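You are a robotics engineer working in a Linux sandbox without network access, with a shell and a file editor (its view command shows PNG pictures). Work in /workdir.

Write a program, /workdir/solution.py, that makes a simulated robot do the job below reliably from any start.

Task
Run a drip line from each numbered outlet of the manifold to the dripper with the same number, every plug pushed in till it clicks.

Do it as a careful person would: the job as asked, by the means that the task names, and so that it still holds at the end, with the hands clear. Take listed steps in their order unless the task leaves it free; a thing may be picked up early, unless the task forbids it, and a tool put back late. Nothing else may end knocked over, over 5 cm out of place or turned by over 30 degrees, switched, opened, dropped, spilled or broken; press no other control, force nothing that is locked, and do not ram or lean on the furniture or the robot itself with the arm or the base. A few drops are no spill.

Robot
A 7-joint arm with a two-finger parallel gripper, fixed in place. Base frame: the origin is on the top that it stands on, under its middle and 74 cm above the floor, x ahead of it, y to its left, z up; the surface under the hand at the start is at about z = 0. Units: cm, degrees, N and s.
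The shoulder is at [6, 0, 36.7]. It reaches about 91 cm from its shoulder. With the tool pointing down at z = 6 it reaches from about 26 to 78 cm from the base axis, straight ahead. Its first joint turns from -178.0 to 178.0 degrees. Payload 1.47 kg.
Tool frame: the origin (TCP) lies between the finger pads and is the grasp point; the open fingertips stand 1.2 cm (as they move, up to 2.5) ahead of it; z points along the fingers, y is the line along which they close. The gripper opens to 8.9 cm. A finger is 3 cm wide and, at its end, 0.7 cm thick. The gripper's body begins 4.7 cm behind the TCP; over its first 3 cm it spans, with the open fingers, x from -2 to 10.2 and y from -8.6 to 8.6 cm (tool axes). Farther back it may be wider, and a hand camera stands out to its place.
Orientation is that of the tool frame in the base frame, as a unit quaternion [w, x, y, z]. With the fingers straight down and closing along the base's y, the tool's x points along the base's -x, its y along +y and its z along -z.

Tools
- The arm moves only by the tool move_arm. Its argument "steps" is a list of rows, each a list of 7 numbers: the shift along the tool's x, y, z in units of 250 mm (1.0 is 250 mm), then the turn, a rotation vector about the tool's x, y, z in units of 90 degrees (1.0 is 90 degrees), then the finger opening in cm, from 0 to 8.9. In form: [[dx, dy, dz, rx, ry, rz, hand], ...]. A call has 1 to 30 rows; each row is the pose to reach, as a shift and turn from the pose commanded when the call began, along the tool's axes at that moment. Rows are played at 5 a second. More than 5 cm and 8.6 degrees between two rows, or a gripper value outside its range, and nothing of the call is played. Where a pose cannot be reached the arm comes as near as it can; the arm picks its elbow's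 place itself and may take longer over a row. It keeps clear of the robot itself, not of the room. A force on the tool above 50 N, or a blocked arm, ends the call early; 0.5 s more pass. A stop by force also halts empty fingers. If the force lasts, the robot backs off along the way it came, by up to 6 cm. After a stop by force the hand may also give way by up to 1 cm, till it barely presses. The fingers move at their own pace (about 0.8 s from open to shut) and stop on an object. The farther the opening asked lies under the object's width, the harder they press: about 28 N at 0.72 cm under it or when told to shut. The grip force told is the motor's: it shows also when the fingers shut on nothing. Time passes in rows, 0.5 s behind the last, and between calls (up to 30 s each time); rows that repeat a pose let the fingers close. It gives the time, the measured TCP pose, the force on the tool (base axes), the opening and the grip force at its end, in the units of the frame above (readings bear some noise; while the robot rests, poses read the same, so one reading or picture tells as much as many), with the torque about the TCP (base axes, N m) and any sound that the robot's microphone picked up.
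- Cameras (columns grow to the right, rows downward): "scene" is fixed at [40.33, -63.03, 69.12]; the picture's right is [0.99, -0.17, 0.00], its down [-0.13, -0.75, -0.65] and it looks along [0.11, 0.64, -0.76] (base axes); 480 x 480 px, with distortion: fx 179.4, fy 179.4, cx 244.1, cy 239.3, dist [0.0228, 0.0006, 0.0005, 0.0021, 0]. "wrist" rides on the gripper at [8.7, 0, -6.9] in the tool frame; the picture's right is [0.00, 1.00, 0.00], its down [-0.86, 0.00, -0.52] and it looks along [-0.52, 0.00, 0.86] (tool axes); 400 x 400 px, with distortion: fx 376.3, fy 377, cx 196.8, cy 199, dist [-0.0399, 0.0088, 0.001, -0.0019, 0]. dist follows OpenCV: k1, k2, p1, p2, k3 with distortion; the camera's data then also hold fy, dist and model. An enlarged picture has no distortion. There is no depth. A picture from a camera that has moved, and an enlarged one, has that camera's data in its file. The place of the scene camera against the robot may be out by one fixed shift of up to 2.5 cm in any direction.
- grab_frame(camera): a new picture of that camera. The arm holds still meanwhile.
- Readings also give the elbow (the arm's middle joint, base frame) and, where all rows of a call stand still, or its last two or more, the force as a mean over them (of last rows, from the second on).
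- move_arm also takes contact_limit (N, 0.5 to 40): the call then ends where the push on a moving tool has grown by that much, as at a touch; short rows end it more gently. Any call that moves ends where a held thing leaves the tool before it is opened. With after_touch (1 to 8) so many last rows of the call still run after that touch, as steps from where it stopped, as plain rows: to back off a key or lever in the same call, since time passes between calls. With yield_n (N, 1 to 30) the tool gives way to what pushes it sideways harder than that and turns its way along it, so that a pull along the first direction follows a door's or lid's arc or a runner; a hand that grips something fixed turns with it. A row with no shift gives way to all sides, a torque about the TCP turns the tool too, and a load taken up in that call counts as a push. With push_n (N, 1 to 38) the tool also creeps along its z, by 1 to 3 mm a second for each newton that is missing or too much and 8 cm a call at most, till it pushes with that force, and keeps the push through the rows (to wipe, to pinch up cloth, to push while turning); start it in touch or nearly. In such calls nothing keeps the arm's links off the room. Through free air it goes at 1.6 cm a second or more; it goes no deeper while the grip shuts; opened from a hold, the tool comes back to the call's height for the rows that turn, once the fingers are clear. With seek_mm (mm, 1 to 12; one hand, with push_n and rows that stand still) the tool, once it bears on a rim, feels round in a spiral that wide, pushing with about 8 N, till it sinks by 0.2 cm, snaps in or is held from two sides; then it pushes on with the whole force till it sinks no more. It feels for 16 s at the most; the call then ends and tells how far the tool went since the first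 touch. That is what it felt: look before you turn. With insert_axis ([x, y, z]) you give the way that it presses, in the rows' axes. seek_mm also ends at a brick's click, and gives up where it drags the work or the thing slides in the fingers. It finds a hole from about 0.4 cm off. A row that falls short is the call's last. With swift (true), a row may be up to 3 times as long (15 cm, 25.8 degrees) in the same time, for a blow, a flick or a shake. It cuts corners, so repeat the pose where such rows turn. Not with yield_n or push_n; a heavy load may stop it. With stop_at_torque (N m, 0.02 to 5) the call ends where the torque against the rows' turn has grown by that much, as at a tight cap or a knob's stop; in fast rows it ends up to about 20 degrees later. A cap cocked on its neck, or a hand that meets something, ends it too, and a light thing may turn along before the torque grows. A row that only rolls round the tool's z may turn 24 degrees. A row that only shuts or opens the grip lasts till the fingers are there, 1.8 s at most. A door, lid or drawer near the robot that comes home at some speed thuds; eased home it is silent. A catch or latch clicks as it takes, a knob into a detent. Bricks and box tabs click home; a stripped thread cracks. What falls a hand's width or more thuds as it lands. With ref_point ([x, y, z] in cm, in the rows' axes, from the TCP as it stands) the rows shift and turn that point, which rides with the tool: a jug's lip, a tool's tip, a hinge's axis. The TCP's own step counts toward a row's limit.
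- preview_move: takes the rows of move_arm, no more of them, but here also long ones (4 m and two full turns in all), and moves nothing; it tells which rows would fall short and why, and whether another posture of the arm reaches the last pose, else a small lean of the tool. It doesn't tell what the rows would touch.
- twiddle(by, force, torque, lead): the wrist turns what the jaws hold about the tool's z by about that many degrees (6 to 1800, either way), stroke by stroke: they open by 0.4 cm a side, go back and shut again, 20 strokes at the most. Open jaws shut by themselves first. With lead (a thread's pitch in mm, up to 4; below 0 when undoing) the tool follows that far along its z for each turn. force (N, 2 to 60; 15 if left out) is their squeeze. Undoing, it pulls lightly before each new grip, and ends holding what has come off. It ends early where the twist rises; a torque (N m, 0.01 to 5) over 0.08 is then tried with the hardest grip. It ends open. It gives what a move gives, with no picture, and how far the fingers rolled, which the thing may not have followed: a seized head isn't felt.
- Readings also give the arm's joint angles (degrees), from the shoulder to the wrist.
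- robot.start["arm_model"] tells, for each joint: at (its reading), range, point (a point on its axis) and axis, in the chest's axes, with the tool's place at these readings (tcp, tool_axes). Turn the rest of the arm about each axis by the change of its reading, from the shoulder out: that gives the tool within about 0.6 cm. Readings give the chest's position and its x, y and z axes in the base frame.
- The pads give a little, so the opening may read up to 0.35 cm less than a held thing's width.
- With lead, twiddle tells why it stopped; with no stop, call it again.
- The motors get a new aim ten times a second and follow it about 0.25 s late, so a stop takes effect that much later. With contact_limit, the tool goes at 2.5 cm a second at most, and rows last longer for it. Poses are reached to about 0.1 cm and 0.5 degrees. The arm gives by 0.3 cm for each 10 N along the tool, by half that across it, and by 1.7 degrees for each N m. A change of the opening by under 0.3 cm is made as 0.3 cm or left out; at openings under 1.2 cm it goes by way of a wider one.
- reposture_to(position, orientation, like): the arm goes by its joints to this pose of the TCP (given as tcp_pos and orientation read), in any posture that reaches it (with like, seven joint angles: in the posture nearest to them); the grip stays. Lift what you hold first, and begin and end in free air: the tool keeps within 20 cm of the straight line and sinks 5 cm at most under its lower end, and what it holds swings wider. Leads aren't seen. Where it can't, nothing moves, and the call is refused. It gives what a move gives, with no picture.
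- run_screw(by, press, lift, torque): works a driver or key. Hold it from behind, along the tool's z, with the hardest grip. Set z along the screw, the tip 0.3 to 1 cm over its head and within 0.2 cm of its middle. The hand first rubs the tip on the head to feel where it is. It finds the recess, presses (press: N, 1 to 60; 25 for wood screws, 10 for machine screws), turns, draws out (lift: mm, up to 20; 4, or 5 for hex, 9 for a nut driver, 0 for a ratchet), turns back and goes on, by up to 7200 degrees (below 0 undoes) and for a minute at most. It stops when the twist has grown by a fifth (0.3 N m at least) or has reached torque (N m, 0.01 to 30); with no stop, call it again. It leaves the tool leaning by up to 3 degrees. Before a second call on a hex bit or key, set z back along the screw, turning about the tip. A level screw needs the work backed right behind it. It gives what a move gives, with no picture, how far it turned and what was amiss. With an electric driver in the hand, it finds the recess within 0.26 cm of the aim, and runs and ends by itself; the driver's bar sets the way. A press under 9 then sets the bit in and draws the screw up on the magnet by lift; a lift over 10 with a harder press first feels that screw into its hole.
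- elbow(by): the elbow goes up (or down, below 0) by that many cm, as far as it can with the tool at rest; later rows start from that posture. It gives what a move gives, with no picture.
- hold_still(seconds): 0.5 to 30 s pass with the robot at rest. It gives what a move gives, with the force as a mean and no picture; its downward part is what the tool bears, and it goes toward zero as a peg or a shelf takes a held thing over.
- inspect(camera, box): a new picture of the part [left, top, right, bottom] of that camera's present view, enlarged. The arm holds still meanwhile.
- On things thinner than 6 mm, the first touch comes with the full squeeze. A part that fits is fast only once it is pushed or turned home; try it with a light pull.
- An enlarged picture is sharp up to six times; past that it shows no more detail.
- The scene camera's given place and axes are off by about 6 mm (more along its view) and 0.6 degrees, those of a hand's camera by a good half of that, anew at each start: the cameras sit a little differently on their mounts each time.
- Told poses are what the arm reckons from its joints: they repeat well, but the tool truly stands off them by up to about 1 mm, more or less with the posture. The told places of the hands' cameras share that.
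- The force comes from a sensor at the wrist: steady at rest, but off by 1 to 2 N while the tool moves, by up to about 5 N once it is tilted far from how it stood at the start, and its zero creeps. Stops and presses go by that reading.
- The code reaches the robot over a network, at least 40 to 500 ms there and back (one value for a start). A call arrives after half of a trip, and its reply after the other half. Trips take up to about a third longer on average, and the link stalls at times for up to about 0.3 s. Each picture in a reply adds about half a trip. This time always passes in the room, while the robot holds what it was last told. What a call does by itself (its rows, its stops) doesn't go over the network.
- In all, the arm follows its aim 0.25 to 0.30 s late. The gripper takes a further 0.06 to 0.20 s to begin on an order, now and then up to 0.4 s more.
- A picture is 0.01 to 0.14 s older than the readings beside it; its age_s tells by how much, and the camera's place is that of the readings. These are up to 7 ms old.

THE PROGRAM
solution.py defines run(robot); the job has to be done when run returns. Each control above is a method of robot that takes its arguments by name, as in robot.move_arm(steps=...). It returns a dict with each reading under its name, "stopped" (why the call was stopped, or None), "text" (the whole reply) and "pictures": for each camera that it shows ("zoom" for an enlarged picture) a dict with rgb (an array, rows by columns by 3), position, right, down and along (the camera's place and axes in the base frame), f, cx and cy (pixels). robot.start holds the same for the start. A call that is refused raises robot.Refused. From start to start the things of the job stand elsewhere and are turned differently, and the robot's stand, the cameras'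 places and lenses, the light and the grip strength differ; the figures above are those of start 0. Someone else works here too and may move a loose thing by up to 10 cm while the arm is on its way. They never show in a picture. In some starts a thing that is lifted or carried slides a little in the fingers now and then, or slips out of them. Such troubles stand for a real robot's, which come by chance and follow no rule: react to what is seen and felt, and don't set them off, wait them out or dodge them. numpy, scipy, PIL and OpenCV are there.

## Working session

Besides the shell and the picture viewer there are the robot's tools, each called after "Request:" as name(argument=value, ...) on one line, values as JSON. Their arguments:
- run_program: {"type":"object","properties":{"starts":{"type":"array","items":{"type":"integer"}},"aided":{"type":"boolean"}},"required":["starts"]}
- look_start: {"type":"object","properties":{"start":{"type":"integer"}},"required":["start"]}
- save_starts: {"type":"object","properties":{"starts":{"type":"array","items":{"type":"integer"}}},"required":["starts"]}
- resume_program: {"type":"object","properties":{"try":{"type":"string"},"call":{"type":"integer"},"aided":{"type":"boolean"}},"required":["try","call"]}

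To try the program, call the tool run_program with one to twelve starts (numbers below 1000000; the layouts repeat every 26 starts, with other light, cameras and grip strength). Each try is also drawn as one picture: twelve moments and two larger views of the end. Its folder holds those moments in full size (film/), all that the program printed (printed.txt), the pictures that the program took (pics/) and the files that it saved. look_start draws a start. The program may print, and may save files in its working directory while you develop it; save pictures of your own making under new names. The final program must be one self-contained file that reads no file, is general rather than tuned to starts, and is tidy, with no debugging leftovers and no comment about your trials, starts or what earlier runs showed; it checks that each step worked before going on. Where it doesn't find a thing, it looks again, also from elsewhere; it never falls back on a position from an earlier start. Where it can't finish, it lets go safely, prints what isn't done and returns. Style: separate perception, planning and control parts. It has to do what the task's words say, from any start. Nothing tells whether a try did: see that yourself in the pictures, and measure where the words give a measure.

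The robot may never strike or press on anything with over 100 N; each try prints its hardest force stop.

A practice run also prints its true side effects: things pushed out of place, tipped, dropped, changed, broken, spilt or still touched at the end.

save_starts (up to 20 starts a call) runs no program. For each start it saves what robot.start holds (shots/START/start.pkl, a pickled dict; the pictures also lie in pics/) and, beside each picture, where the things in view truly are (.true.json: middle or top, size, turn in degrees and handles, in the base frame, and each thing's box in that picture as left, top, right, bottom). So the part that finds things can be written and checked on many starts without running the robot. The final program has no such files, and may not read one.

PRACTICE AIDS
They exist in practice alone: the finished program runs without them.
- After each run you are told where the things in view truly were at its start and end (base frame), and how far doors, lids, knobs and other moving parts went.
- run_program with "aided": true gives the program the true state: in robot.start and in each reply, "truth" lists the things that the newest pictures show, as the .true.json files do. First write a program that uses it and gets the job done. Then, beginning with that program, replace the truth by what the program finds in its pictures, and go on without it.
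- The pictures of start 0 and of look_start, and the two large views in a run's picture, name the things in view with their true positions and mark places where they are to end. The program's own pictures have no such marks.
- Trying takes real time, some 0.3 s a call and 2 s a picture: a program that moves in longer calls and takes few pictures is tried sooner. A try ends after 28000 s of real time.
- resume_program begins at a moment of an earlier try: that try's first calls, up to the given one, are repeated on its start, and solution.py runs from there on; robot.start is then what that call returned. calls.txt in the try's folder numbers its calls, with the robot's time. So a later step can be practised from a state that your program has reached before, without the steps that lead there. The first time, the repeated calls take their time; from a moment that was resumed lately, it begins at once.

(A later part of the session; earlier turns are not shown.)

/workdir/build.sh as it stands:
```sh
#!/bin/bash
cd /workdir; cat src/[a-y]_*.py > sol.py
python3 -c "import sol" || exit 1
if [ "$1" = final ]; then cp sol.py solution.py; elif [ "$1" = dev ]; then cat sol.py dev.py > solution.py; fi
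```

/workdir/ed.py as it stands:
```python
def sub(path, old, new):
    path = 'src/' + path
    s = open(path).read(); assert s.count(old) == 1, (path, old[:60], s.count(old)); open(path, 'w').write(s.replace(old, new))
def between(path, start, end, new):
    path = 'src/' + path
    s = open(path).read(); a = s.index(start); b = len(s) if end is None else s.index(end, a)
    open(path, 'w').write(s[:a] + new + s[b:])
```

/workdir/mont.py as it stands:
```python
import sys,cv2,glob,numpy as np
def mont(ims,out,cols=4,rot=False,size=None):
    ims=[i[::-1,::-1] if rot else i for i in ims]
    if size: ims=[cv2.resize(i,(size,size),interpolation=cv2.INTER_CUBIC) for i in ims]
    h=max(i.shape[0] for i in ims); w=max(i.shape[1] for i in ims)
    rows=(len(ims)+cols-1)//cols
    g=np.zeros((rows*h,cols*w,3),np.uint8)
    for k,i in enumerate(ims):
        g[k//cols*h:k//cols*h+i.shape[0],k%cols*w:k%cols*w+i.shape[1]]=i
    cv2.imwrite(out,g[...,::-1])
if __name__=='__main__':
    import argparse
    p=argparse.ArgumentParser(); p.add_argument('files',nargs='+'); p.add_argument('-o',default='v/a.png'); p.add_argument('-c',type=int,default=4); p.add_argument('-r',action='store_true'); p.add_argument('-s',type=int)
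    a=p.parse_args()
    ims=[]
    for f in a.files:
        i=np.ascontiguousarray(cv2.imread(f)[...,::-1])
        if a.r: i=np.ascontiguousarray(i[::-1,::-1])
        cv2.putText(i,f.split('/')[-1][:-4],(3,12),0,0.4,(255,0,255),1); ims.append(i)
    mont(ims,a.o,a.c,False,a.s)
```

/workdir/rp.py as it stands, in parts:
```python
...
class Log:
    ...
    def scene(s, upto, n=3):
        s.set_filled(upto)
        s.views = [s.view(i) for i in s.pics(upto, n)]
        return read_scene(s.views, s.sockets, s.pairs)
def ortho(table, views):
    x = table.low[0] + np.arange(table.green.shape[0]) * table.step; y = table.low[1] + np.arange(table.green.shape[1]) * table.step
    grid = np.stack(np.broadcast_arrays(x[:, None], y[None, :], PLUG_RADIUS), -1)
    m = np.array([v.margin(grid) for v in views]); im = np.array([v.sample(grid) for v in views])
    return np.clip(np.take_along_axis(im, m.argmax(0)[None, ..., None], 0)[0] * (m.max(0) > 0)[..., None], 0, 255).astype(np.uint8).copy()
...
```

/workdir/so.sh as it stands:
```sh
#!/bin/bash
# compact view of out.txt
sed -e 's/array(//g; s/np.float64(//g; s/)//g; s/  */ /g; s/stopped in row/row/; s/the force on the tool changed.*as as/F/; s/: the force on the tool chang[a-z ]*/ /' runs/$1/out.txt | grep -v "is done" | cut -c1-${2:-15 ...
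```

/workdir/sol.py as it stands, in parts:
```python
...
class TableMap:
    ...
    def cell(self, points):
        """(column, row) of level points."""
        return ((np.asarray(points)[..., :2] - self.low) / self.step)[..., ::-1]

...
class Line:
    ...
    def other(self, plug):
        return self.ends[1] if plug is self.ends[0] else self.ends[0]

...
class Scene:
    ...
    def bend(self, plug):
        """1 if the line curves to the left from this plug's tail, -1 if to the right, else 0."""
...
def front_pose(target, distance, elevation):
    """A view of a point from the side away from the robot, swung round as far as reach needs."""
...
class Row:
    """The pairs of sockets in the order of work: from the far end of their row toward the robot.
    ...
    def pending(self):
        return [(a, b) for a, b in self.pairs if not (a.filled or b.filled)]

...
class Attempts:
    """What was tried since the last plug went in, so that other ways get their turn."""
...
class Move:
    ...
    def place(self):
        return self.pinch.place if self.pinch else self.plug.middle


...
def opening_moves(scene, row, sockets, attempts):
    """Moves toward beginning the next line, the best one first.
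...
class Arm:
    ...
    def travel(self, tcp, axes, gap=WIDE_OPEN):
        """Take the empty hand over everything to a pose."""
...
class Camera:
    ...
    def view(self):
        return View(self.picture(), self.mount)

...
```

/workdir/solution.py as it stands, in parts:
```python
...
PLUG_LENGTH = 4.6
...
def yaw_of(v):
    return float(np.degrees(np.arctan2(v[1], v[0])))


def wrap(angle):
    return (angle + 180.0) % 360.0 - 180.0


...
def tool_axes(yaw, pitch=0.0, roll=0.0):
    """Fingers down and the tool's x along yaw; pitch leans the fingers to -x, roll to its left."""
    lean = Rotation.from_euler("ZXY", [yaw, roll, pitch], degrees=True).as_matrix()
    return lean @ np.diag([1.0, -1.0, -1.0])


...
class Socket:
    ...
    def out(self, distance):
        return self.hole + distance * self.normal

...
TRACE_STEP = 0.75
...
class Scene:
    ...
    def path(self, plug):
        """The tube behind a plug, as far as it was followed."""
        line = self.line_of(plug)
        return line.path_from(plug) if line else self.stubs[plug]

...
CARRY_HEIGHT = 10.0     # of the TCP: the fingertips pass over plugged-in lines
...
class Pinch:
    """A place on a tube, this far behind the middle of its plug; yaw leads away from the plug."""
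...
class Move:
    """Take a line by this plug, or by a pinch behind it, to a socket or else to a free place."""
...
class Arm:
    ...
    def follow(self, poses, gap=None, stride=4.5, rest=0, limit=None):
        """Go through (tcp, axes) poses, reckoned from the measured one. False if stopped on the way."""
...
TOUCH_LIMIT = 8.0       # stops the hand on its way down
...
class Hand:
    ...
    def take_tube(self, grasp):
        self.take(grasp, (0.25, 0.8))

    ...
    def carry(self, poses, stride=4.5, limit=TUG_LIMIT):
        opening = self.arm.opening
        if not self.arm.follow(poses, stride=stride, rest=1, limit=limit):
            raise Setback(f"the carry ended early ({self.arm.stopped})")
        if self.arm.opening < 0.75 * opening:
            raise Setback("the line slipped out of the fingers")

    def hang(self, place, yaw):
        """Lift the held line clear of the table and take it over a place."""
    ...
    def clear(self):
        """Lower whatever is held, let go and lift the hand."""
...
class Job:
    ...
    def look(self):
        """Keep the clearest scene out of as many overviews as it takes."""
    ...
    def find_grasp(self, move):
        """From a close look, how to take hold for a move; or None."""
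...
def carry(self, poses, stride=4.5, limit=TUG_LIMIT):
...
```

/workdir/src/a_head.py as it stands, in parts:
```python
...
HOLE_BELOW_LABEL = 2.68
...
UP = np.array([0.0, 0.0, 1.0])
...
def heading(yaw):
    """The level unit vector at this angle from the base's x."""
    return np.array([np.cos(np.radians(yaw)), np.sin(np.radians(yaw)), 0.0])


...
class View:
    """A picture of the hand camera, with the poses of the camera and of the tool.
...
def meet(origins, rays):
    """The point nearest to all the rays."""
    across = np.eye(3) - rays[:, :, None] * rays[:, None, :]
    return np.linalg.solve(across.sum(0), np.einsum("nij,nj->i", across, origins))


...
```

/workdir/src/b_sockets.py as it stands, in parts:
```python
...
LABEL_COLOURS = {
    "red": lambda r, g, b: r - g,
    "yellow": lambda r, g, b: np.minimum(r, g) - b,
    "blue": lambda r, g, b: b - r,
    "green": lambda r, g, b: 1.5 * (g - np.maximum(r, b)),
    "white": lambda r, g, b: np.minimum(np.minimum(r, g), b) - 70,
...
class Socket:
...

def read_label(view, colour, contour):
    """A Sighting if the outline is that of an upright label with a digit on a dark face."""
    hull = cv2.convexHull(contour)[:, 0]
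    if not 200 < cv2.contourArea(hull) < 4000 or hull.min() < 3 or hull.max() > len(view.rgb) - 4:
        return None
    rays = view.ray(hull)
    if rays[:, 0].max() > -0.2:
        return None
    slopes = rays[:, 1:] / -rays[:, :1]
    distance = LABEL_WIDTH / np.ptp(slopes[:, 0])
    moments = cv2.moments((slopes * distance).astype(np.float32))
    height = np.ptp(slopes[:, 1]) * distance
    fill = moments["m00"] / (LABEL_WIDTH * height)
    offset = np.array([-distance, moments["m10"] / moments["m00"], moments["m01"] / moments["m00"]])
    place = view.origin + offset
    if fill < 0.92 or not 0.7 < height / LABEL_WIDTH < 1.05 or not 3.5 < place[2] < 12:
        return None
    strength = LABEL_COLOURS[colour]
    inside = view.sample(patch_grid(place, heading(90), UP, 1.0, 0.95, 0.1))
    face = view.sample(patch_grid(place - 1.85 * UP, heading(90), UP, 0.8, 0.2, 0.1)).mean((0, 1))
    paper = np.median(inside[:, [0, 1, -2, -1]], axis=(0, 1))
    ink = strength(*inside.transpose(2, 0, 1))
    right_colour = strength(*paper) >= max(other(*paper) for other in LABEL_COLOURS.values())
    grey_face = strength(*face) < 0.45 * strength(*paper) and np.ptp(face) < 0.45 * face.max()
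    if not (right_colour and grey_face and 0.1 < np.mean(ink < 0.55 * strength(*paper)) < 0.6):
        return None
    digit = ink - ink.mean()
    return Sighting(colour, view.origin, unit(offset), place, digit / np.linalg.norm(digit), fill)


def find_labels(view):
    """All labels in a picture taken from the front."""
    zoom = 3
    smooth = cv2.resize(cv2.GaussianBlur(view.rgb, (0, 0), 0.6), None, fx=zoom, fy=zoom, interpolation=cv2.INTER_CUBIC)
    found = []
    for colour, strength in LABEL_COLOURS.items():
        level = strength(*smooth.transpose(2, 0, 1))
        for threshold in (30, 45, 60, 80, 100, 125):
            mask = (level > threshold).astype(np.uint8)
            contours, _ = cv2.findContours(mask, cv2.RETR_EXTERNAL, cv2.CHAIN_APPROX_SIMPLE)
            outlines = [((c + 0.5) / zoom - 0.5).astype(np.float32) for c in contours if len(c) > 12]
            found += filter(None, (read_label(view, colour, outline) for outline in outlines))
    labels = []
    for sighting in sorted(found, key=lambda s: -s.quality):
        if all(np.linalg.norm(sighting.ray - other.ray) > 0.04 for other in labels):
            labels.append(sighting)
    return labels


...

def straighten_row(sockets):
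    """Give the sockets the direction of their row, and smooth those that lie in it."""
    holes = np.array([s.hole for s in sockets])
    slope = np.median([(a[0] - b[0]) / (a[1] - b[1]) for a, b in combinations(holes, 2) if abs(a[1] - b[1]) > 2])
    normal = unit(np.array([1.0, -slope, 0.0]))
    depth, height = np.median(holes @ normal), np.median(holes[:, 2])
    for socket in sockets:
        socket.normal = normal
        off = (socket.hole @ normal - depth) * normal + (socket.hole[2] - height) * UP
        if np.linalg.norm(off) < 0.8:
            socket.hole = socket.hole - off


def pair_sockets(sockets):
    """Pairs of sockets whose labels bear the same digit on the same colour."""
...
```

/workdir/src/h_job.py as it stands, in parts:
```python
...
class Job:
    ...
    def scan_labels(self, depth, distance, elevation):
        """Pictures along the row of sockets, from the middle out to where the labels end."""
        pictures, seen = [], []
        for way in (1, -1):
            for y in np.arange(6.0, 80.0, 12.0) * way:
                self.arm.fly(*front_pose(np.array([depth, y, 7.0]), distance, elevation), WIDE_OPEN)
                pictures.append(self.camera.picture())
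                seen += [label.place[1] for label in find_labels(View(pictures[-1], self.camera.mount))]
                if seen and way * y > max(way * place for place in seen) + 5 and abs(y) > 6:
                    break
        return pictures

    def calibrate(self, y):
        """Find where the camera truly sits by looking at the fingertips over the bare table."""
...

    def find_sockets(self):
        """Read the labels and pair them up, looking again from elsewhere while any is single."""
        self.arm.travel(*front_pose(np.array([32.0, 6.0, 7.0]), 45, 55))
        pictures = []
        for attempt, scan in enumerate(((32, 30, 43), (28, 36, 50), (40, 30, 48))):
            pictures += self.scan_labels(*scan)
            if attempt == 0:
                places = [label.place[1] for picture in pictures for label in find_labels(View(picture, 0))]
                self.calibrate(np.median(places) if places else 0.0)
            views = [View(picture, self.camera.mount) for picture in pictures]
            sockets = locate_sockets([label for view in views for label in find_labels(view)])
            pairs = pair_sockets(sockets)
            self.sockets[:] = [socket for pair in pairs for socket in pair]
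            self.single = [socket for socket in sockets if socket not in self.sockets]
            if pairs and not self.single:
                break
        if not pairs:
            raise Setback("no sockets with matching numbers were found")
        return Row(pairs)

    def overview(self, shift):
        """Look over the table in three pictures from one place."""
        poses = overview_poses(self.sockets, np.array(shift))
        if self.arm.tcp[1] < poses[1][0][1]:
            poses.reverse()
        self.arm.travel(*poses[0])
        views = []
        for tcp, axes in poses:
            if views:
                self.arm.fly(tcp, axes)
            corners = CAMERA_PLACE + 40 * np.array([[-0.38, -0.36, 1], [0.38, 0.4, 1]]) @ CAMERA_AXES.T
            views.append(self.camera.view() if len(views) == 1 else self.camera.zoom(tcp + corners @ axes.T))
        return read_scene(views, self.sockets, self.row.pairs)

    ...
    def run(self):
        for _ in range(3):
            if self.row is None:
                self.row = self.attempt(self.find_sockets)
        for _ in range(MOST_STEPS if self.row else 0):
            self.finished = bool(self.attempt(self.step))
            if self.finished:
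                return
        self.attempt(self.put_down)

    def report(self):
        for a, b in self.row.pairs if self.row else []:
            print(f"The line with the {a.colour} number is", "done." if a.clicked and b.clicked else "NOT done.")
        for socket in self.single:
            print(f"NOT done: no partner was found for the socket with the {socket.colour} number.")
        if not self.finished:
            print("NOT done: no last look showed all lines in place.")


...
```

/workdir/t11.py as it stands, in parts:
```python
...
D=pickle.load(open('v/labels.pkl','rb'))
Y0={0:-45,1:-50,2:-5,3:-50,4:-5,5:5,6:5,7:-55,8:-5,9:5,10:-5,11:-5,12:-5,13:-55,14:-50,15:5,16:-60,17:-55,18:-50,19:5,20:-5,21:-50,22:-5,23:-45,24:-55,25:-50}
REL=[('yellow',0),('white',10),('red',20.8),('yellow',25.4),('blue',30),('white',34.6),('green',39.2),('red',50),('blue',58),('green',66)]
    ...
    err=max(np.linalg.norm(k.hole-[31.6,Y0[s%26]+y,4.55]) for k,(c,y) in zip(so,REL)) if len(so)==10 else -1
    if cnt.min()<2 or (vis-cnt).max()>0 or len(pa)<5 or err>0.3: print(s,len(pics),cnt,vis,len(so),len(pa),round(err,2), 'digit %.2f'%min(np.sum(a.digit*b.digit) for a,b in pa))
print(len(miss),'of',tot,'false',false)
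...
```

```bash
cd /workdir && python3 - <<'EOF'
from ed import *
between('b_sockets.py','def find_labels','def straighten_row','''def patch_outlines(mask, zoom):
    """Outlines of the label-sized patches in an enlarged mask, also two by two: a digit may split a label."""
    contours, _ = cv2.findContours(mask.astype(np.uint8), cv2.RETR_EXTERNAL, cv2.CHAIN_APPROX_SIMPLE)
    hulls = [((cv2.convexHull(contour) + 0.5) / zoom - 0.5).astype(np.float32) for contour in contours]
    hulls = [hull for hull in hulls if 50 < cv2.contourArea(hull) < 4000]
    split = [(a, b) for a, b in combinations(hulls, 2) if np.linalg.norm(a.mean(0) - b.mean(0)) < 32]
    return hulls + [cv2.convexHull(np.vstack(halves)) for halves in split]


def find_labels(view):
    """All labels in a picture taken from the front."""
    zoom = 3
    smooth = cv2.resize(cv2.GaussianBlur(view.rgb, (0, 0), 0.6), None, fx=zoom, fy=zoom, interpolation=cv2.INTER_CUBIC)
    found = []
    for colour, strength in LABEL_COLOURS.items():
        level = strength(*smooth.transpose(2, 0, 1))
        for threshold in (30, 45, 60, 80, 100, 125):
            outlines = patch_outlines(level > threshold, zoom)
            found += filter(None, (read_label(view, colour, outline[:, 0]) for outline in outlines))
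    labels = []
    for sighting in sorted(found, key=lambda s: -s.quality):
        if all(np.linalg.norm(sighting.ray - other.ray) > 0.04 for other in labels):
            labels.append(sighting)
    return labels


def group_sightings(sightings):
    """The sightings, in one list for each label."""
    groups = []
    for sighting in sorted(sightings, key=lambda s: -s.quality):
        for group in groups:
            if group[0].colour == sighting.colour and np.linalg.norm(group[0].place - sighting.place) < 6:
                group.append(sighting)
                break
        else:
            groups.append([sighting])
    return groups


def socket_under(label, group):
    digit = np.mean([sighting.digit for sighting in group], axis=0)
    return Socket(group[0].colour, digit / np.linalg.norm(digit), label - HOLE_BELOW_LABEL * UP, heading(0))


def locate_sockets(sightings):
    """Sockets, ordered along y. A label that was seen from one side only counts if it fits into the row."""
    sockets, one_sided = [], []
    for group in group_sightings(sightings):
        origins, rays = np.array([s.origin for s in group]), np.array([s.ray for s in group])
        if (rays @ rays.T).min() < np.cos(np.radians(8)):
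            sockets.append(socket_under(meet(origins, rays), group))
        else:
            one_sided.append(group)
    if len(sockets) > 2:
        straighten_row(sockets)
        for group in one_sided:
            best = group[0]
            near = min(sockets, key=lambda socket: np.linalg.norm(socket.hole - best.place))
            label = best.origin + best.ray * ((near.hole - best.origin) @ near.normal) / (best.ray @ near.normal)
            if abs(label[2] - HOLE_BELOW_LABEL - near.hole[2]) < 0.6 and np.linalg.norm(label - best.place) < 4:
                sockets.append(socket_under(label, group))
        straighten_row(sockets)
    return sorted(sockets, key=lambda s: s.hole[1])


''')
sub('b_sockets.py','''def read_label(view, colour, contour):
    """A Sighting if the outline is that of an upright label with a digit on a dark face."""
    hull = cv2.convexHull(contour)[:, 0]
''','''def read_label(view, colour, hull):
    """A Sighting if the convex outline is that of an upright label with a digit on a dark face."""
''')
EOF
./build.sh dev; sed -i '/^# why each/,$d' t11.py; sed -i 's/if cnt.min()<2 or/if 1 or/' t11.py; cat >> t11.py <<'EOF'
print('first scan only:')
for s,(mount,pics) in sorted(D.items()):
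    so=locate_sockets([l for p in pics[:9] for l in find_labels(View(p,mount))])
    if len(so)!=10: print(s,len(so))
    else:
        e=np.array([k.hole-[31.6,Y0[s%26]+y,4.55] for k,(c,y) in zip(so,REL)])
        if np.abs(e).max()>0.2: print(s,np.abs(e).max(0))
EOF
time python3 t11.py | awk '$NF!="1.00" || NF<20'
```

```text
0 8 [2 2 2 3 2 2 3 3 2 2] [2 2 2 3 2 2 3 3 2 2] 10 5 0.11 digit 0.99
1 9 [2 2 3 2 3 2 2 2 2 3] [2 2 3 2 2 2 2 2 2 3] 10 5 0.15 digit 0.99
3 9 [2 2 3 2 3 2 2 2 3 3] [2 2 3 2 3 2 2 2 2 3] 10 5 0.08 digit 0.98
5 9 [3 2 2 3 2 2 3 3 3 2] [3 2 2 3 2 2 2 3 3 2] 10 5 0.16 digit 0.98
7 8 [3 2 2 3 2 2 2 3 2 2] [3 2 2 3 2 2 2 3 2 2] 10 5 0.13 digit 0.99
9 9 [3 2 2 3 2 2 2 3 3 2] [3 2 2 3 2 2 2 3 3 2] 10 5 0.15 digit 0.98
14 9 [2 2 3 2 3 2 2 2 3 3] [2 2 3 2 3 2 2 2 2 3] 10 5 0.18 digit 0.99
21 9 [2 2 3 2 2 2 2 2 2 2] [2 2 3 2 2 2 2 2 2 2] 10 5 0.33 digit 0.98
24 8 [3 2 2 3 2 3 2 3 2 2] [3 2 2 3 2 2 2 3 2 2] 10 5 0.17 digit 0.98
26 8 [2 2 2 3 2 2 3 3 2 2] [2 2 2 3 2 2 3 3 2 2] 10 5 0.2 digit 0.99
27 9 [2 2 3 2 3 2 2 2 2 3] [2 2 3 2 3 2 2 2 2 3] 10 5 0.17 digit 0.99
29 9 [2 2 3 2 3 2 2 2 2 3] [2 2 3 2 3 2 2 2 2 3] 10 5 0.13 digit 0.97
30 16 [6 6 6 5 4 6 4 5 6 4] [6 6 5 5 4 6 4 5 6 4] 10 5 0.14 digit 0.99
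31 9 [3 2 2 3 2 2 3 3 3 2] [3 2 2 3 2 2 2 3 3 2] 10 5 0.24 digit 0.98
32 9 [3 2 2 3 2 2 2 3 3 2] [3 2 2 3 2 2 2 3 3 2] 10 5 0.1 digit 0.98
33 8 [3 2 2 3 2 3 3 3 2 2] [3 2 2 3 2 3 2 3 2 2] 10 5 0.23 digit 0.98
34 17 [6 6 6 5 4 6 4 5 6 4] [6 6 6 5 4 6 4 4 6 4] 10 5 0.29 digit 0.99
35 9 [3 2 2 3 2 2 3 3 3 2] [3 2 2 3 2 2 2 3 3 2] 10 5 0.19 digit 0.99
36 17 [6 6 6 5 4 6 4 5 6 4] [6 6 5 5 4 6 4 5 6 4] 11 5 -1 digit 0.99
37 24 [9 8 8 7 8 9 6 7 7 5] [9 9 9 8 7 9 6 7 7 5] 10 5 0.19 digit 0.99
39 8 [3 2 2 3 2 3 2 3 3 2] [3 2 2 3 2 3 2 3 2 2] 10 5 0.14 digit 0.98
40 9 [2 2 3 2 3 2 2 2 2 3] [2 2 3 2 3 2 2 2 2 3] 10 5 0.21 digit 0.99
41 26 [9 7 7 9 6 7 7 9 8 6] [9 8 7 9 6 7 8 8 8 6] 10 5 0.26 digit 0.97
43 8 [3 3 2 3 2 3 3 3 3 2] [3 2 2 3 2 3 2 3 2 2] 10 5 0.23 digit 0.99
45 9 [3 2 2 3 2 2 3 3 3 2] [3 2 2 3 2 2 3 3 3 2] 10 5 0.24 digit 0.99
46 17 [6 6 6 5 4 6 4 5 6 4] [6 6 6 5 4 6 4 4 6 4] 10 5 0.14 digit 0.99
7 of 1076 false 0
first scan only:
21 [0.22 0.19 0.15]
31 [0.22 0.07 0.07]
33 [0.22 0.11 0.03]
41 [0.15 0.23 0.05]
42 [0.07 0.03 0.28]
43 [0.21 0.05 0.06]
real	0m49.438s
user	0m47.754s
sys	0m10.055s
```

```bash
cd /workdir && python3 - <<'EOF'
from rp import *
D=pickle.load(open('v/labels.pkl','rb')); mount,pics=D[36]
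S=[l for p in pics for l in find_labels(View(p,mount))]
for g in group_sightings(S):
    if len(g)<3 or np.ptp([s.place for s in g],axis=0).max()>3: print(g[0].colour,[(s.place.round(1).tolist(),round(s.quality,2)) for s in g])
# rough place errors over all
Y0={0:-45,1:-50,2:-5,3:-50,4:-5,5:5,6:5,7:-55,8:-5,9:5,10:-5,11:-5,12:-5,13:-55,14:-50,15:5,16:-60,17:-55,18:-50,19:5,20:-5,21:-50,22:-5,23:-45,24:-55,25:-50}
REL=[('yellow',0),('white',10),('red',20.8),('yellow',25.4),('blue',30),('white',34.6),('green',39.2),('red',50),('blue',58),('green',66)]
E=[]
for s,(mount,pics) in sorted(D.items()):
    for p in pics:
        for l in find_labels(View(p,mount)):
            P=min([np.array([31.6,Y0[s%26]+y,7.23]) for c,y in REL if c==l.colour],key=lambda P:np.linalg.norm(P-l.place))
            d=P-l.origin; E.append((np.linalg.norm(P-l.place),np.linalg.norm(d-(d@l.ray)*l.ray)))
E=np.array(E); print(np.percentile(E,[50,90,99,100],axis=0))
EOF
```

```text
red [([28.6, 14.0, 4.5], np.float64(0.99)), ([30.1, 15.8, 5.9], np.float64(0.99)), ([28.8, 17.1, 4.8], np.float64(0.99)), ([29.4, 15.7, 4.2], np.float64(0.98)), ([30.9, 16.2, 6.4], np.float64(0.98)), ([30.9, 15.5, 6.2], np.float64(0.97))]
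red [([28.3, 45.6, 4.3], np.float64(0.99)), ([31.4, 45.2, 7.2], np.float64(0.98)), ([30.8, 44.9, 6.5], np.float64(0.98)), ([32.0, 45.3, 7.8], np.float64(0.98))]
yellow [([31.6, -4.9, 7.3], np.float64(0.99)), ([30.7, -5.3, 6.4], np.float64(0.98)), ([30.3, -4.0, 5.5], np.float64(0.98)), ([32.4, -4.9, 8.0], np.float64(0.98)), ([29.9, -4.7, 4.9], np.float64(0.98)), ([30.7, -5.3, 6.0], np.float64(0.98))]
green [([29.6, 62.1, 4.5], np.float64(0.98)), ([31.3, 61.2, 7.0], np.float64(0.98)), ([30.3, 61.7, 5.6], np.float64(0.98)), ([31.8, 61.0, 7.5], np.float64(0.97))]
red [([32.5, 45.0, 8.6], np.float64(0.97))]
[[1.17 0.13]
 [3.14 0.23]
 [4.87 0.29]
 [6.19 0.33]]
```

```bash
cd /workdir && python3 - <<'EOF'
from ed import *
sub('b_sockets.py','np.linalg.norm(group[0].place - sighting.place) < 6:','np.linalg.norm(group[0].place - sighting.place) < 10:')
sub('b_sockets.py','np.linalg.norm(label - best.place) < 4:','np.linalg.norm(label - best.place) < 7:')
sub('h_job.py','''        pictures, seen = [], []
        for way in (1, -1):''','''        pictures, seen = [], []
        self.arm.travel(*front_pose(np.array([depth, 6.0, 7.0]), 45, 55))
        for way in (1, -1):''')
between('h_job.py','    def find_sockets','    def overview','''    def find_sockets(self):
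        """Read the labels and pair them up, looking again from elsewhere while a socket or a line is left over."""
        pictures = []
        for attempt, scan in enumerate(((32, 30, 43), (28, 36, 50), (40, 30, 48))):
            pictures += self.scan_labels(*scan)
            if attempt == 0:
                places = [label.place[1] for picture in pictures for label in find_labels(View(picture, 0))]
                self.calibrate(np.median(places) if places else 0.0)
            views = [View(picture, self.camera.mount) for picture in pictures]
            sockets = locate_sockets([label for view in views for label in find_labels(view)])
            pairs = pair_sockets(sockets)
            if pairs:
                self.row = Row(pairs)
                self.sockets[:] = [socket for pair in pairs for socket in pair]
                self.single = [socket for socket in sockets if socket not in self.sockets]
                if not self.single and len(self.overview((0, 0, 0)).lines) <= len(pairs):
                    return

''')
sub('h_job.py','''                self.row = self.attempt(self.find_sockets)''','''                self.attempt(self.find_sockets)''')
sub('h_job.py','''        for socket in self.single:''','''        if self.row is None:
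            print("NOT done: no sockets with matching numbers were found.")
        for socket in self.single:''')
EOF
./build.sh dev; sed -i 's/if 1 or/if /' t11.py; python3 t11.py; sed -n '/def attempt/,$p' src/h_job.py; for s in 26 27 43; do echo "== $s"; ./so.sh 021_start$s 135 | grep -E "STRESS|Setback|opening|closing|parking|STOP" | cut -c1-125; done
```

```text
21 9 [2 2 3 2 2 2 2 2 2 2] [2 2 3 2 2 2 2 2 2 2] 10 5 0.33 digit 0.98
37 24 [9 8 8 7 8 9 6 7 7 5] [9 9 9 8 7 9 6 7 7 5] 10 5 0.19 digit 0.99
41 26 [9 7 7 9 6 7 7 9 8 6] [9 8 7 9 6 7 8 8 8 6] 10 5 0.26 digit 0.97
7 of 1076 false 0
first scan only:
21 [0.22 0.19 0.15]
31 [0.22 0.07 0.07]
33 [0.22 0.11 0.03]
41 [0.15 0.23 0.05]
42 [0.07 0.03 0.28]
43 [0.21 0.05 0.06]
    def attempt(self, action):
        """Do something. Gives its result, or None after a setback."""
        try:
            return action()
        except (Setback, self.robot.Refused, ValueError, cv2.error) as setback:
            print(f"Setback: {setback}.")
            return None

    def run(self):
        for _ in range(3):
            if self.row is None:
                self.attempt(self.find_sockets)
        for _ in range(MOST_STEPS if self.row else 0):
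            self.finished = bool(self.attempt(self.step))
            if self.finished:
                return
        self.attempt(self.put_down)

    def report(self):
        for a, b in self.row.pairs if self.row else []:
            print(f"The line with the {a.colour} number is", "done." if a.clicked and b.clicked else "NOT done.")
        if self.row is None:
            print("NOT done: no sockets with matching numbers were found.")
        for socket in self.single:
            print(f"NOT done: no partner was found for the socket with the {socket.colour} number.")
        if not self.finished:
            print("NOT done: no last look showed all lines in place.")


def run(robot):
    job = Job(robot)
    job.run()
    job.report()
== 26
 [30] opening_moves ['park [ 38. -30.] -18 14', 'park [ 43. -21.] -40 15', 'park [ 40. -39.] 32 16']
 [35] parking_place [40.73 29.1 ]
 [38] STRESS drop at [33.74 25.16 38.96]
Setback: the line slipped out of the fingers.
 [48] opening_moves ['in [ 41. -14.] 30 -0', 'in [37. -1.] 29 -0', 'in [52. 9.] 12 0']
 [78] closing_moves (['in [ 46. -29.] -68 0', 'pinch [ 48. -33.] -68 14'], [14.3, 16.3]
 [84] STRESS drop at [ 43.55 -26.36 9.99]
Setback: the line slipped out of the fingers.
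 [95] closing_moves (['in [ 41. -27.] -54 0', 'pinch [ 44. -31.] -54 14'], [ 9. , 17.6]
 [123] opening_moves ['in [37. -1.] 30 -0', 'in [52. 9.] 12 0', 'park [37. -1.] 30 35']
 [157] closing_moves (['in [ 49. -19.] -82 0', 'pinch [ 50. -24.] -82 14'], [17.7, 15.5]
 [187] opening_moves ['in [52. 9.] 12 0', 'park [52. 9.] 12 35', 'park [51. 14.] 13 36']
 [194] STRESS drop at [ 42.72 -19.75 18.92]
Setback: the line slipped out of the fingers.
 [204] opening_moves ['in [ 41. -17.] -30 -0', 'park [ 41. -17.] -30 15', 'park [ 48. -10.] -46 15']
 [237] closing_moves (['in [47. -8.] -70 0', 'pinch [ 48. -12.] -70 14'], [14.8, 16.5]
 [267] opening_moves ['pinch [43. 27.] 35 25', 'pinch [40. 29.] 66 25', 'pinch [43. 30.] 132 46']
 [273] parking_place [58.53 36.03]
 [285] opening_moves ['pinch [53. 35.] -7 47', 'pinch [52. 32.] -8 47', 'pinch [44. 22.] 179 51']
 [290] parking_place [47.78 43.03]
 [302] opening_moves ['pinch [45. 43.] 3 51', 'pinch [46. 45.] 5 51', 'pinch [44. 22.] 178 56']
 [307] parking_place [50.28 31.03]
 [319] opening_moves ['pinch [57. 30.] 5 59', 'pinch [57. 33.] 25 60', 'pinch [44. 22.] 178 61']
 [324] parking_place [52.28 36.03]
 [336] opening_moves ['in [40. 34.] -1 3', 'park [40. 37.] -10 58', 'park [40. 34.] -1 58']
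 [366] closing_moves (['in [53. 1.] -104 0', 'pinch [52. -3.] -104 14'], [21.5, 16.2]
 [393] opening_moves ['pinch [44. 22.] 179 26', 'pinch [45. 25.] 168 26']
 [398] parking_place [60.28 37.03]
 [410] opening_moves ['in [59. 43.] -100 1', 'park [62. 43.] -97 41', 'park [59. 43.] -100 41']
 [446] closing_moves (['in [47. 11.] -72 0', 'pinch [49. 6.] -72 14'], [15.2, 16.5]
== 27
 [32] opening_moves ['park [ 42. -46.] -12 14', 'park [ 37. -23.] 28 15', 'park [ 40. -27.] 28 16']
 [37] parking_place [42.71 23.97]
 [39] STRESS drop at [41.52 23.3 14.51]
Setback: the line slipped out of the fingers.
 [50] opening_moves ['park [ 37. -23.] 28 20', 'park [ 40. -27.] 28 20', 'park [ 36. -43.] 27 22']
 [55] parking_place [ 40.71 -11.03]
 [57] STRESS drop at [35.98 -8.32 29.3 ]
Setback: the line slipped out of the fingers.
 [67] opening_moves ['in [ 35. -43.] 26 2', 'park [ 35. -43.] 26 27', 'pinch [ 39. -41.] 26 29']
 [98] closing_moves (['in [ 44. -34.] -64 0', 'pinch [ 46. -38.] -64 14'], [12. , 15.9]
 [125] opening_moves ['in [ 40. -14.] 33 -0', 'park [ 40. -14.] 33 15', 'park [ 37. -10.] 31 15']
 [133] STRESS drop at [ 38.37 -39.34 10.08]
Setback: the line slipped out of the fingers.
 [144] opening_moves ['in [ 37. -38.] -15 1', 'park [ 50. -23.] -72 15', 'park [ 37. -38.] -15 16']
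 [175] closing_moves (['in [ 46. -24.] -68 0', 'pinch [ 47. -28.] -68 14'], [14. , 15.9]
 [204] opening_moves ['park [50. 1.] -27 15', 'park [52. 6.] -27 19', 'pinch [37. -3.] -8 20']
 [209] parking_place [42.71 8.97]
 [221] opening_moves ['pinch [37. -3.] -8 25', 'pinch [39. 3.] -7 26', 'in [41. 9.] -3 38']
 [227] parking_place [50.26 30.97]
 [241] opening_moves ['in [41. 9.] -3 1', 'in [39. 24.] -10 2', 'park [41. 30.] -14 46']
 [272] closing_moves (['in [ 46. -13.] -68 0', 'pinch [ 47. -17.] -68 14'], [14.1, 16.2]
 [305] opening_moves ['in [39. 24.] -10 3', 'park [41. 30.] -14 36', 'park [39. 24.] -10 38']
 [337] closing_moves (['in [46. -4.] -67 0', 'pinch [48. -8.] -67 14'], [14.2, 16.1]
 [369] opening_moves ['pinch [51. 31.] 17 42', 'pinch [49. 35.] 25 42']
 [374] parking_place [45.76 23.97]
 [386] opening_moves ['pinch [47. 24.] 18 26', 'pinch [44. 26.] 48 27']
 [391] parking_place [47.76 28.97]
 [403] opening_moves ['in [43. 26.] 32 1', 'park [48. 21.] 73 25', 'park [43. 26.] 32 26']
 [436] closing_moves (['in [50. 4.] -85 0', 'pinch [51. -0.] -85 14'], [18.7, 14.9]
== 43
 [30] opening_moves ['park [ 34. -43.] -17 14', 'park [ 41. -29.] 24 14', 'park [ 43. -34.] 24 15']
Setback: no line could be taken.
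 [38] opening_moves ['park [ 41. -29.] 23 14', 'park [ 52. -51.] -1 14', 'park [ 36. -38.] -17 15']
 [43] parking_place [40.77 25.04]
 [46] STRESS drop at [33.7 29.08 39.04]
Setback: the line slipped out of the fingers.
 [56] opening_moves ['park [ 36. -38.] -17 20', 'park [ 52. -51.] -1 22', 'pinch [ 56. -51.] -1 24']
 [61] parking_place [40.77 17.04]
 [73] opening_moves ['in [ 52. -51.] -1 22', 'park [ 52. -51.] -1 27', 'pinch [ 56. -51.] -1 29']
 [80] STRESS drop at [ 50.45 -43.27 30.37]
Setback: the line slipped out of the fingers.
 [90] opening_moves ['in [ 45. -17.] 20 -0', 'in [37. 23.] 40 0', 'in [40. 11.] 6 1']
 [120] closing_moves (['in [ 53. -38.] -86 0', 'pinch [ 53. -48.] -86 17'], [20.8, 17.4]
 [149] opening_moves ['park [ 52. -44.] -28 14', 'in [ 52. -44.] -28 19', 'pinch [ 56. -46.] -28 19']
 [154] parking_place [46.77 22.99]
 [166] opening_moves ['in [40. 11.] 7 0', 'in [37. 23.] 41 0', 'in [50. -2.] -10 1']
 [173] STRESS drop at [40.8 11.3 35.85]
Setback: the line slipped out of the fingers.
 [183] opening_moves ['in [37. 23.] 40 0', 'in [46. 23.] -7 1', 'in [50. -2.] -10 2']
 [216] closing_moves (['in [ 46. -29.] -73 0', 'pinch [ 48. -33.] -73 14'], [14.4, 16. ]
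 [245] opening_moves ['in [49. -2.] -9 -0', 'in [46. 23.] -7 5', 'in [41. 13.] -30 8']
 [278] closing_moves (['in [ 46. -18.] -68 0', 'pinch [ 48. -23.] -68 14'], [14.4, 16. ]
 [307] opening_moves ['in [41. 13.] -30 5', 'park [41. 13.] -30 20', 'pinch [45. 10.] -30 20']
 [339] closing_moves (['in [46. -9.] -69 1', 'pinch [ 48. -13.] -69 14'], [14.1, 16. ]
 [366] opening_moves ['in [46. 23.] -7 5', 'park [46. 28.] -6 39', 'park [46. 23.] -7 40']
 [398] closing_moves (['in [46. 0.] -69 2', 'pinch [48. -4.] -69 14'], [14.5, 16.1]
```

```bash
cd /workdir && cat > t12.py <<'EOF'
from rp import *
ims=[]
for a in sys.argv[1:]:
    d,i=a.split(':'); L=Log(d); sc=L.scene(int(i)); im=ortho(sc.table,L.views)
    row=Row(L.pairs)
    mv=opening_moves(sc,row,L.sockets,Attempts()) if row.pending() else []
    if mv:
        c=np.rint(sc.table.cell(mv[0].place)).astype(int); cv2.circle(im,tuple(c.tolist()),6,(255,0,0),2)
        print(a,mv[0].pinch and round(mv[0].pinch.behind,1), sc.bend(mv[0].plug))
    im=im[:330,-380:] if row.way>0 else im[:330,:380]
    im=im.copy(); cv2.putText(im,a[4:],(2,320),0,0.5,(255,0,255),1); ims.append(im)
mont(ims,'v/a.png',4)
EOF
python3 t12.py 021_start26:267 021_start26:285 021_start26:302 021_start26:319 021_start26:336 021_start26:393 021_start26:410 021_start27:221 021_start27:241 021_start27:369 021_start27:386 021_start27:403
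```

```text
021_start26:267 12.8 1
021_start26:285 6.8 -1
021_start26:302 4.5 1
021_start26:319 11.3 1
021_start26:336 None 1
021_start26:393 4.5 -1
021_start26:410 None 1
021_start27:221 4.5 1
021_start27:241 None 1
021_start27:369 4.5 1
021_start27:386 6.0 1
021_start27:403 None 1
```

View /workdir/v/a.png

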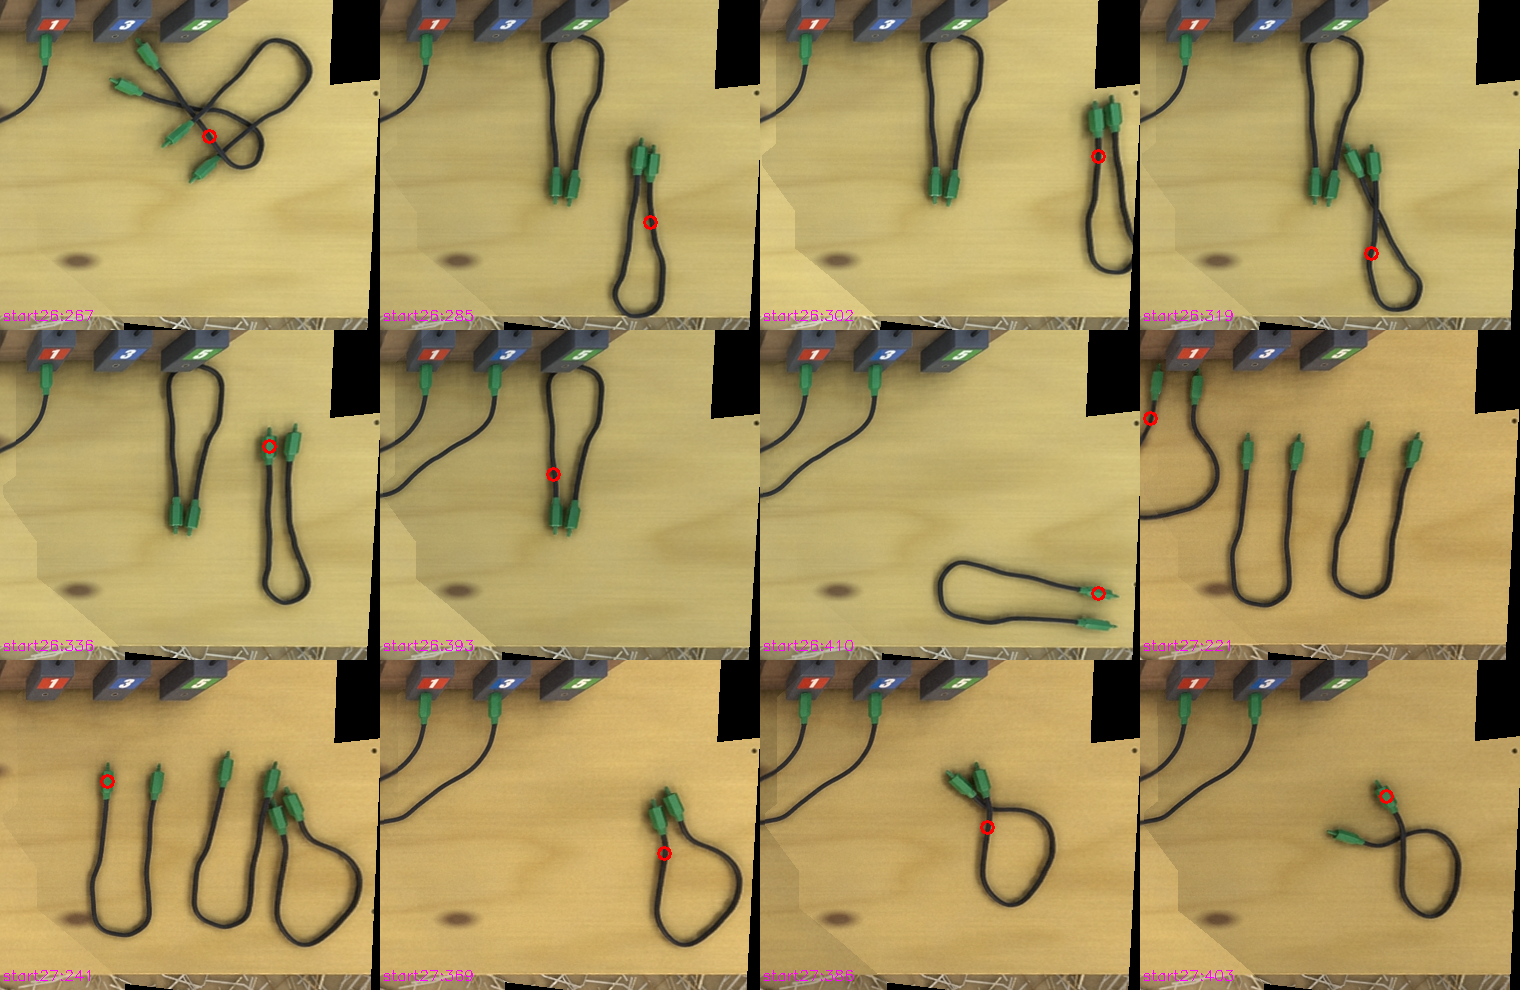

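```bash
cd /workdir && cat > exp_pinch.py <<'EOF'

def run_plain(robot):
    job = Job(robot); job.find_sockets(); arm, hand, row = job.arm, job.hand, job.row
    way = row.way
    def snap(tag, ref):
        r = robot.grab_frame(camera='scene')
        pl = [t for t in r['truth'] if 'plug' in t['name']]
        new = [t for t in pl if all(np.linalg.norm(np.array(t['centre']) - o) > 0.7 for o in rest)]
        print('EXP', tag, [(np.round((np.array(t['centre'])[:2] - ref[:2]) * [1, way], 0).tolist(), int(way * wrap(t.get('yaw', 0) - 90))) for t in new])
    place = row.pairs[4][1].out(12)[:2] + [0, way * 4]
    for index in (3, 8, 14, 21):
        job.look(); scene = job.scene
        opts = [p for l in scene.lines for p in l.ends if scene.bend(p) == way]
        p = max(opts, key=lambda o: way * o.middle[1]); path = scene.path(p)
        pinch = Pinch(path[index], yaw_of(path[index + 2] - path[index - 2]), PLUG_LENGTH / 2 + index * TRACE_STEP, 0.0)
        g = job.find_grasp(Move(p, 0.0, pinch=pinch))
        if g is None: print('EXP no grasp', index); continue
        hand.take_tube(g)
        at = place + [pinch.behind - 3, 0]
        hand.hang(at, 0.0)
        r = robot.grab_frame(camera='scene')
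        rest = [np.array(t['centre']) for t in r['truth'] if 'plug' in t['name'] and t['centre'][2] < 1.5]
        for off in ((0, 0), (-4, 6), (4, 6), (0, 14), (0, 8)):
            hand.hang(at + np.array(off) * [1, way], 0.0)
            hand.carry([(np.r_[at, CARRY_HEIGHT], tool_axes(0))], stride=1.5, limit=None)
            arm.follow([(np.r_[arm.tcp[:2], 3.1], arm.axes)], stride=0.5, limit=0.6 * TOUCH_LIMIT)
            snap('behind %.0f %s' % (pinch.behind, off), at)
        hand.clear(); snap('released', at)
EOF
./build.sh dev && cat exp_pinch.py >> solution.py
```

```text
(no output)
```

Request:
run_program(starts=[29,45], aided=true)

```text
start 29: the program ran to its end; ended at 762 s after 183 calls; force stops 0; side effects: none; picture: runs/022_start29/film.png
truly, at the start (base frame, cm): drip line middle [52.6, -50.8, 0.3]; drip line plug middle [41.9, -55.5, 0.7], turned 101.0 degrees; drip line plug middle [40.9, -50.6, 0.7], turned 101.0 degrees; drip line middle [48.6, -40.7, 0.3]; drip line plug middle [37.1, -43.0, 0.7], turned 89.0 degrees; drip line plug middle [37.2, -38.0, 0.7], turned 89.0 degrees; drip line middle [47.8, -26.4, 0.3]; drip line plug middle [36.5, -23.1, 0.7], turned 61.0 degrees; drip line plug middle [38.9, -18.7, 0.7], turned 61.0 degrees; drip line middle [48.2, -6.0, 0.3]; drip line plug middle [37.4, -10.5, 0.7], turned 101.0 degrees; drip line plug middle [36.5, -5.6, 0.7], turned 101.0 degrees; drip line middle [52.8, 2.7, 0.3]; drip line plug middle [41.6, -0.7, 0.7], turned 95.0 degrees; drip line plug middle [41.2, 4.3, 0.7], turned 95.0 degrees
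truly, at the end (base frame, cm): drip line middle [52.6, -50.8, 0.3]; drip line plug middle [41.9, -55.5, 0.7], turned 101.0 degrees; drip line plug middle [40.9, -50.6, 0.7], turned 101.0 degrees; drip line middle [48.6, -40.7, 0.3]; drip line plug middle [37.1, -43.0, 0.7], turned 89.0 degrees; drip line plug middle [37.2, -38.0, 0.7], turned 89.0 degrees; drip line middle [47.8, -26.4, 0.3]; drip line plug middle [36.5, -23.1, 0.7], turned 61.0 degrees; drip line plug middle [38.9, -18.7, 0.7], turned 61.0 degrees; drip line middle [48.2, -6.0, 0.3]; drip line plug middle [37.4, -10.5, 0.7], turned 101.0 degrees; drip line plug middle [36.5, -5.6, 0.7], turned 101.0 degrees; drip line middle [54.2, 21.4, 0.4]; drip line plug middle [43.6, 13.1, 0.7], turned 127.0 degrees; drip line plug middle [43.5, 23.1, 0.7], turned 98.0 degrees
done 0 setbacks 0 pinches 4 parks 0

start 45: the program ran to its end; ended at 807 s after 183 calls; force stops 0; side effects: none; picture: runs/022_start45/film.png
truly, at the start (base frame, cm): drip line middle [53.2, 9.8, 0.3]; drip line plug middle [43.0, 3.9, 0.7], turned 108.0 degrees; drip line plug middle [41.5, 8.7, 0.7], turned 108.0 degrees; drip line middle [57.2, 28.5, 0.3]; drip line plug middle [48.0, 21.2, 0.7], turned 116.0 degrees; drip line plug middle [45.8, 25.8, 0.7], turned 115.0 degrees; drip line middle [50.3, 28.3, 0.5]; drip line plug middle [39.3, 24.4, 0.7], turned 94.0 degrees; drip line plug middle [38.9, 29.4, 0.7], turned 94.0 degrees; drip line middle [44.9, 50.9, 0.3]; drip line plug middle [33.3, 49.2, 0.7], turned 86.0 degrees; drip line plug middle [33.7, 54.2, 0.7], turned 86.0 degrees; drip line middle [49.5, 59.0, 0.3]; drip line plug middle [37.9, 57.9, 0.7], turned 83.0 degrees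; drip line plug middle [38.5, 62.9, 0.7], turned 83.0 degrees
truly, at the end (base frame, cm): drip line middle [54.0, 0.7, 0.5]; drip line plug middle [42.0, 2.2, 0.8], turned -96.0 degrees; drip line plug middle [43.0, -0.7, 0.7], turned -80.0 degrees; drip line middle [57.2, 28.5, 0.3]; drip line plug middle [48.0, 21.2, 0.7], turned 116.0 degrees; drip line plug middle [45.8, 25.8, 0.7], turned 115.0 degrees; drip line middle [50.3, 28.3, 0.5]; drip line plug middle [39.3, 24.4, 0.7], turned 94.0 degrees; drip line plug middle [38.9, 29.4, 0.7], turned 94.0 degrees; drip line middle [44.9, 50.9, 0.3]; drip line plug middle [33.3, 49.2, 0.7], turned 86.0 degrees; drip line plug middle [33.7, 54.2, 0.7], turned 86.0 degrees; drip line middle [49.5, 59.0, 0.3]; drip line plug middle [37.9, 57.9, 0.7], turned 83.0 degrees; drip line plug middle [38.5, 62.9, 0.7], turned 83.0 degrees
done 0 setbacks 0 pinches 4 parks 0
```

```bash
cd /workdir && for s in 29 45; do echo "== $s"; grep -E "EXP|Setback|Error" runs/022_start$s/out.txt | cut -c1-140; done
```

```text
== 29
EXP behind 5 (0, 0) [([-5.0, -0.0], 94), ([-5.0, -0.0], 94)]
EXP behind 5 (-4, 6) [([-5.0, -0.0], 1), ([-4.0, 3.0], 6)]
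EXP behind 5 (4, 6) [([-5.0, -0.0], 1), ([-4.0, 3.0], 4)]
EXP behind 5 (0, 14) [([-5.0, -0.0], 1), ([-3.0, 7.0], -14)]
EXP behind 5 (0, 8) [([-5.0, -0.0], 1), ([-4.0, 4.0], 0)]
EXP released [([-5.0, -0.0], -2), ([-4.0, 4.0], 0)]
EXP behind 8 (0, 0) [([-9.0, 0.0], 71)]
EXP behind 8 (-4, 6) [([-9.0, 0.0], -67), ([-8.0, 3.0], 7)]
EXP behind 8 (4, 6) [([-9.0, 0.0], -80), ([-8.0, 4.0], -83)]
EXP behind 8 (0, 14) [([-9.0, -0.0], -48)]
EXP behind 8 (0, 8) [([-9.0, 0.0], -74), ([-8.0, 6.0], -22)]
EXP released []
EXP behind 13 (0, 0) [([-12.0, 1.0], 154), ([-12.0, 0.0], 179)]
EXP behind 13 (-4, 6) [([-12.0, 2.0], 165)]
EXP behind 13 (4, 6) [([-12.0, 1.0], 152)]
EXP behind 13 (0, 14) []
EXP behind 13 (0, 8) [([-12.0, -0.0], 9), ([-10.0, 3.0], -9)]
EXP released [([-12.0, -1.0], 4), ([-10.0, 2.0], -2)]
EXP behind 18 (0, 0) [([-15.0, -8.0], 39)]
EXP behind 18 (-4, 6) [([-15.0, -8.0], 41)]
EXP behind 18 (4, 6) [([-15.0, -7.0], 36)]
EXP behind 18 (0, 14) []
EXP behind 18 (0, 8) [([-15.0, -7.0], 36)]
EXP released [([-15.0, -7.0], 37), ([-15.0, 3.0], 8)]
== 45
EXP behind 5 (0, 0) [([-6.0, -0.0], 92), ([-5.0, -0.0], 92)]
EXP behind 5 (-4, 6) [([-5.0, 3.0], 11), ([-5.0, -0.0], 1)]
EXP behind 5 (4, 6) [([-4.0, 3.0], 8), ([-5.0, -0.0], 1)]
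EXP behind 5 (0, 14) [([-5.0, 6.0], -3), ([-5.0, 0.0], 1)]
EXP behind 5 (0, 8) [([-4.0, 4.0], 5), ([-5.0, -0.0], 1)]
EXP released [([-4.0, 4.0], 5), ([-4.0, -0.0], 2)]
EXP behind 8 (0, 0) [([-9.0, 0.0], 91), ([-9.0, -0.0], 91)]
EXP behind 8 (-4, 6) [([-8.0, 4.0], 77), ([-9.0, 0.0], 93)]
EXP behind 8 (4, 6) [([-8.0, 3.0], 56), ([-9.0, 0.0], 91)]
EXP behind 8 (0, 14) [([-8.0, 7.0], -7), ([-9.0, -0.0], 5)]
EXP behind 8 (0, 8) [([-8.0, 5.0], -35), ([-9.0, 0.0], 3)]
EXP released [([-8.0, 5.0], -13), ([-9.0, -1.0], -10)]
EXP behind 13 (0, 0) [([-13.0, 3.0], 168), ([-12.0, 5.0], 147)]
EXP behind 13 (-4, 6) [([-6.0, 10.0], 122), ([-13.0, 2.0], 170)]
EXP behind 13 (4, 6) [([-7.0, 10.0], 125), ([-13.0, 2.0], 170)]
EXP behind 13 (0, 14) [([-11.0, 6.0], 167), ([-14.0, 1.0], 177)]
EXP behind 13 (0, 8) [([-10.0, 6.0], 162), ([-13.0, 1.0], 171)]
EXP released [([-9.0, 8.0], 146), ([-13.0, 2.0], 176)]
EXP behind 18 (0, 0) [([-17.0, -1.0], -4), ([-16.0, -5.0], 12)]
EXP behind 18 (-4, 6) [([-17.0, -1.0], -86), ([-16.0, 0.0], 67)]
EXP behind 18 (4, 6) [([-17.0, -0.0], -90), ([-16.0, 1.0], -1)]
EXP behind 18 (0, 14) [([-17.0, 0.0], -173), ([-15.0, 4.0], 159)]
EXP behind 18 (0, 8) [([-17.0, -0.0], -125), ([-15.0, 2.0], -99)]
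EXP released [([-17.0, -1.0], -174), ([-16.0, 2.0], 170)]
```

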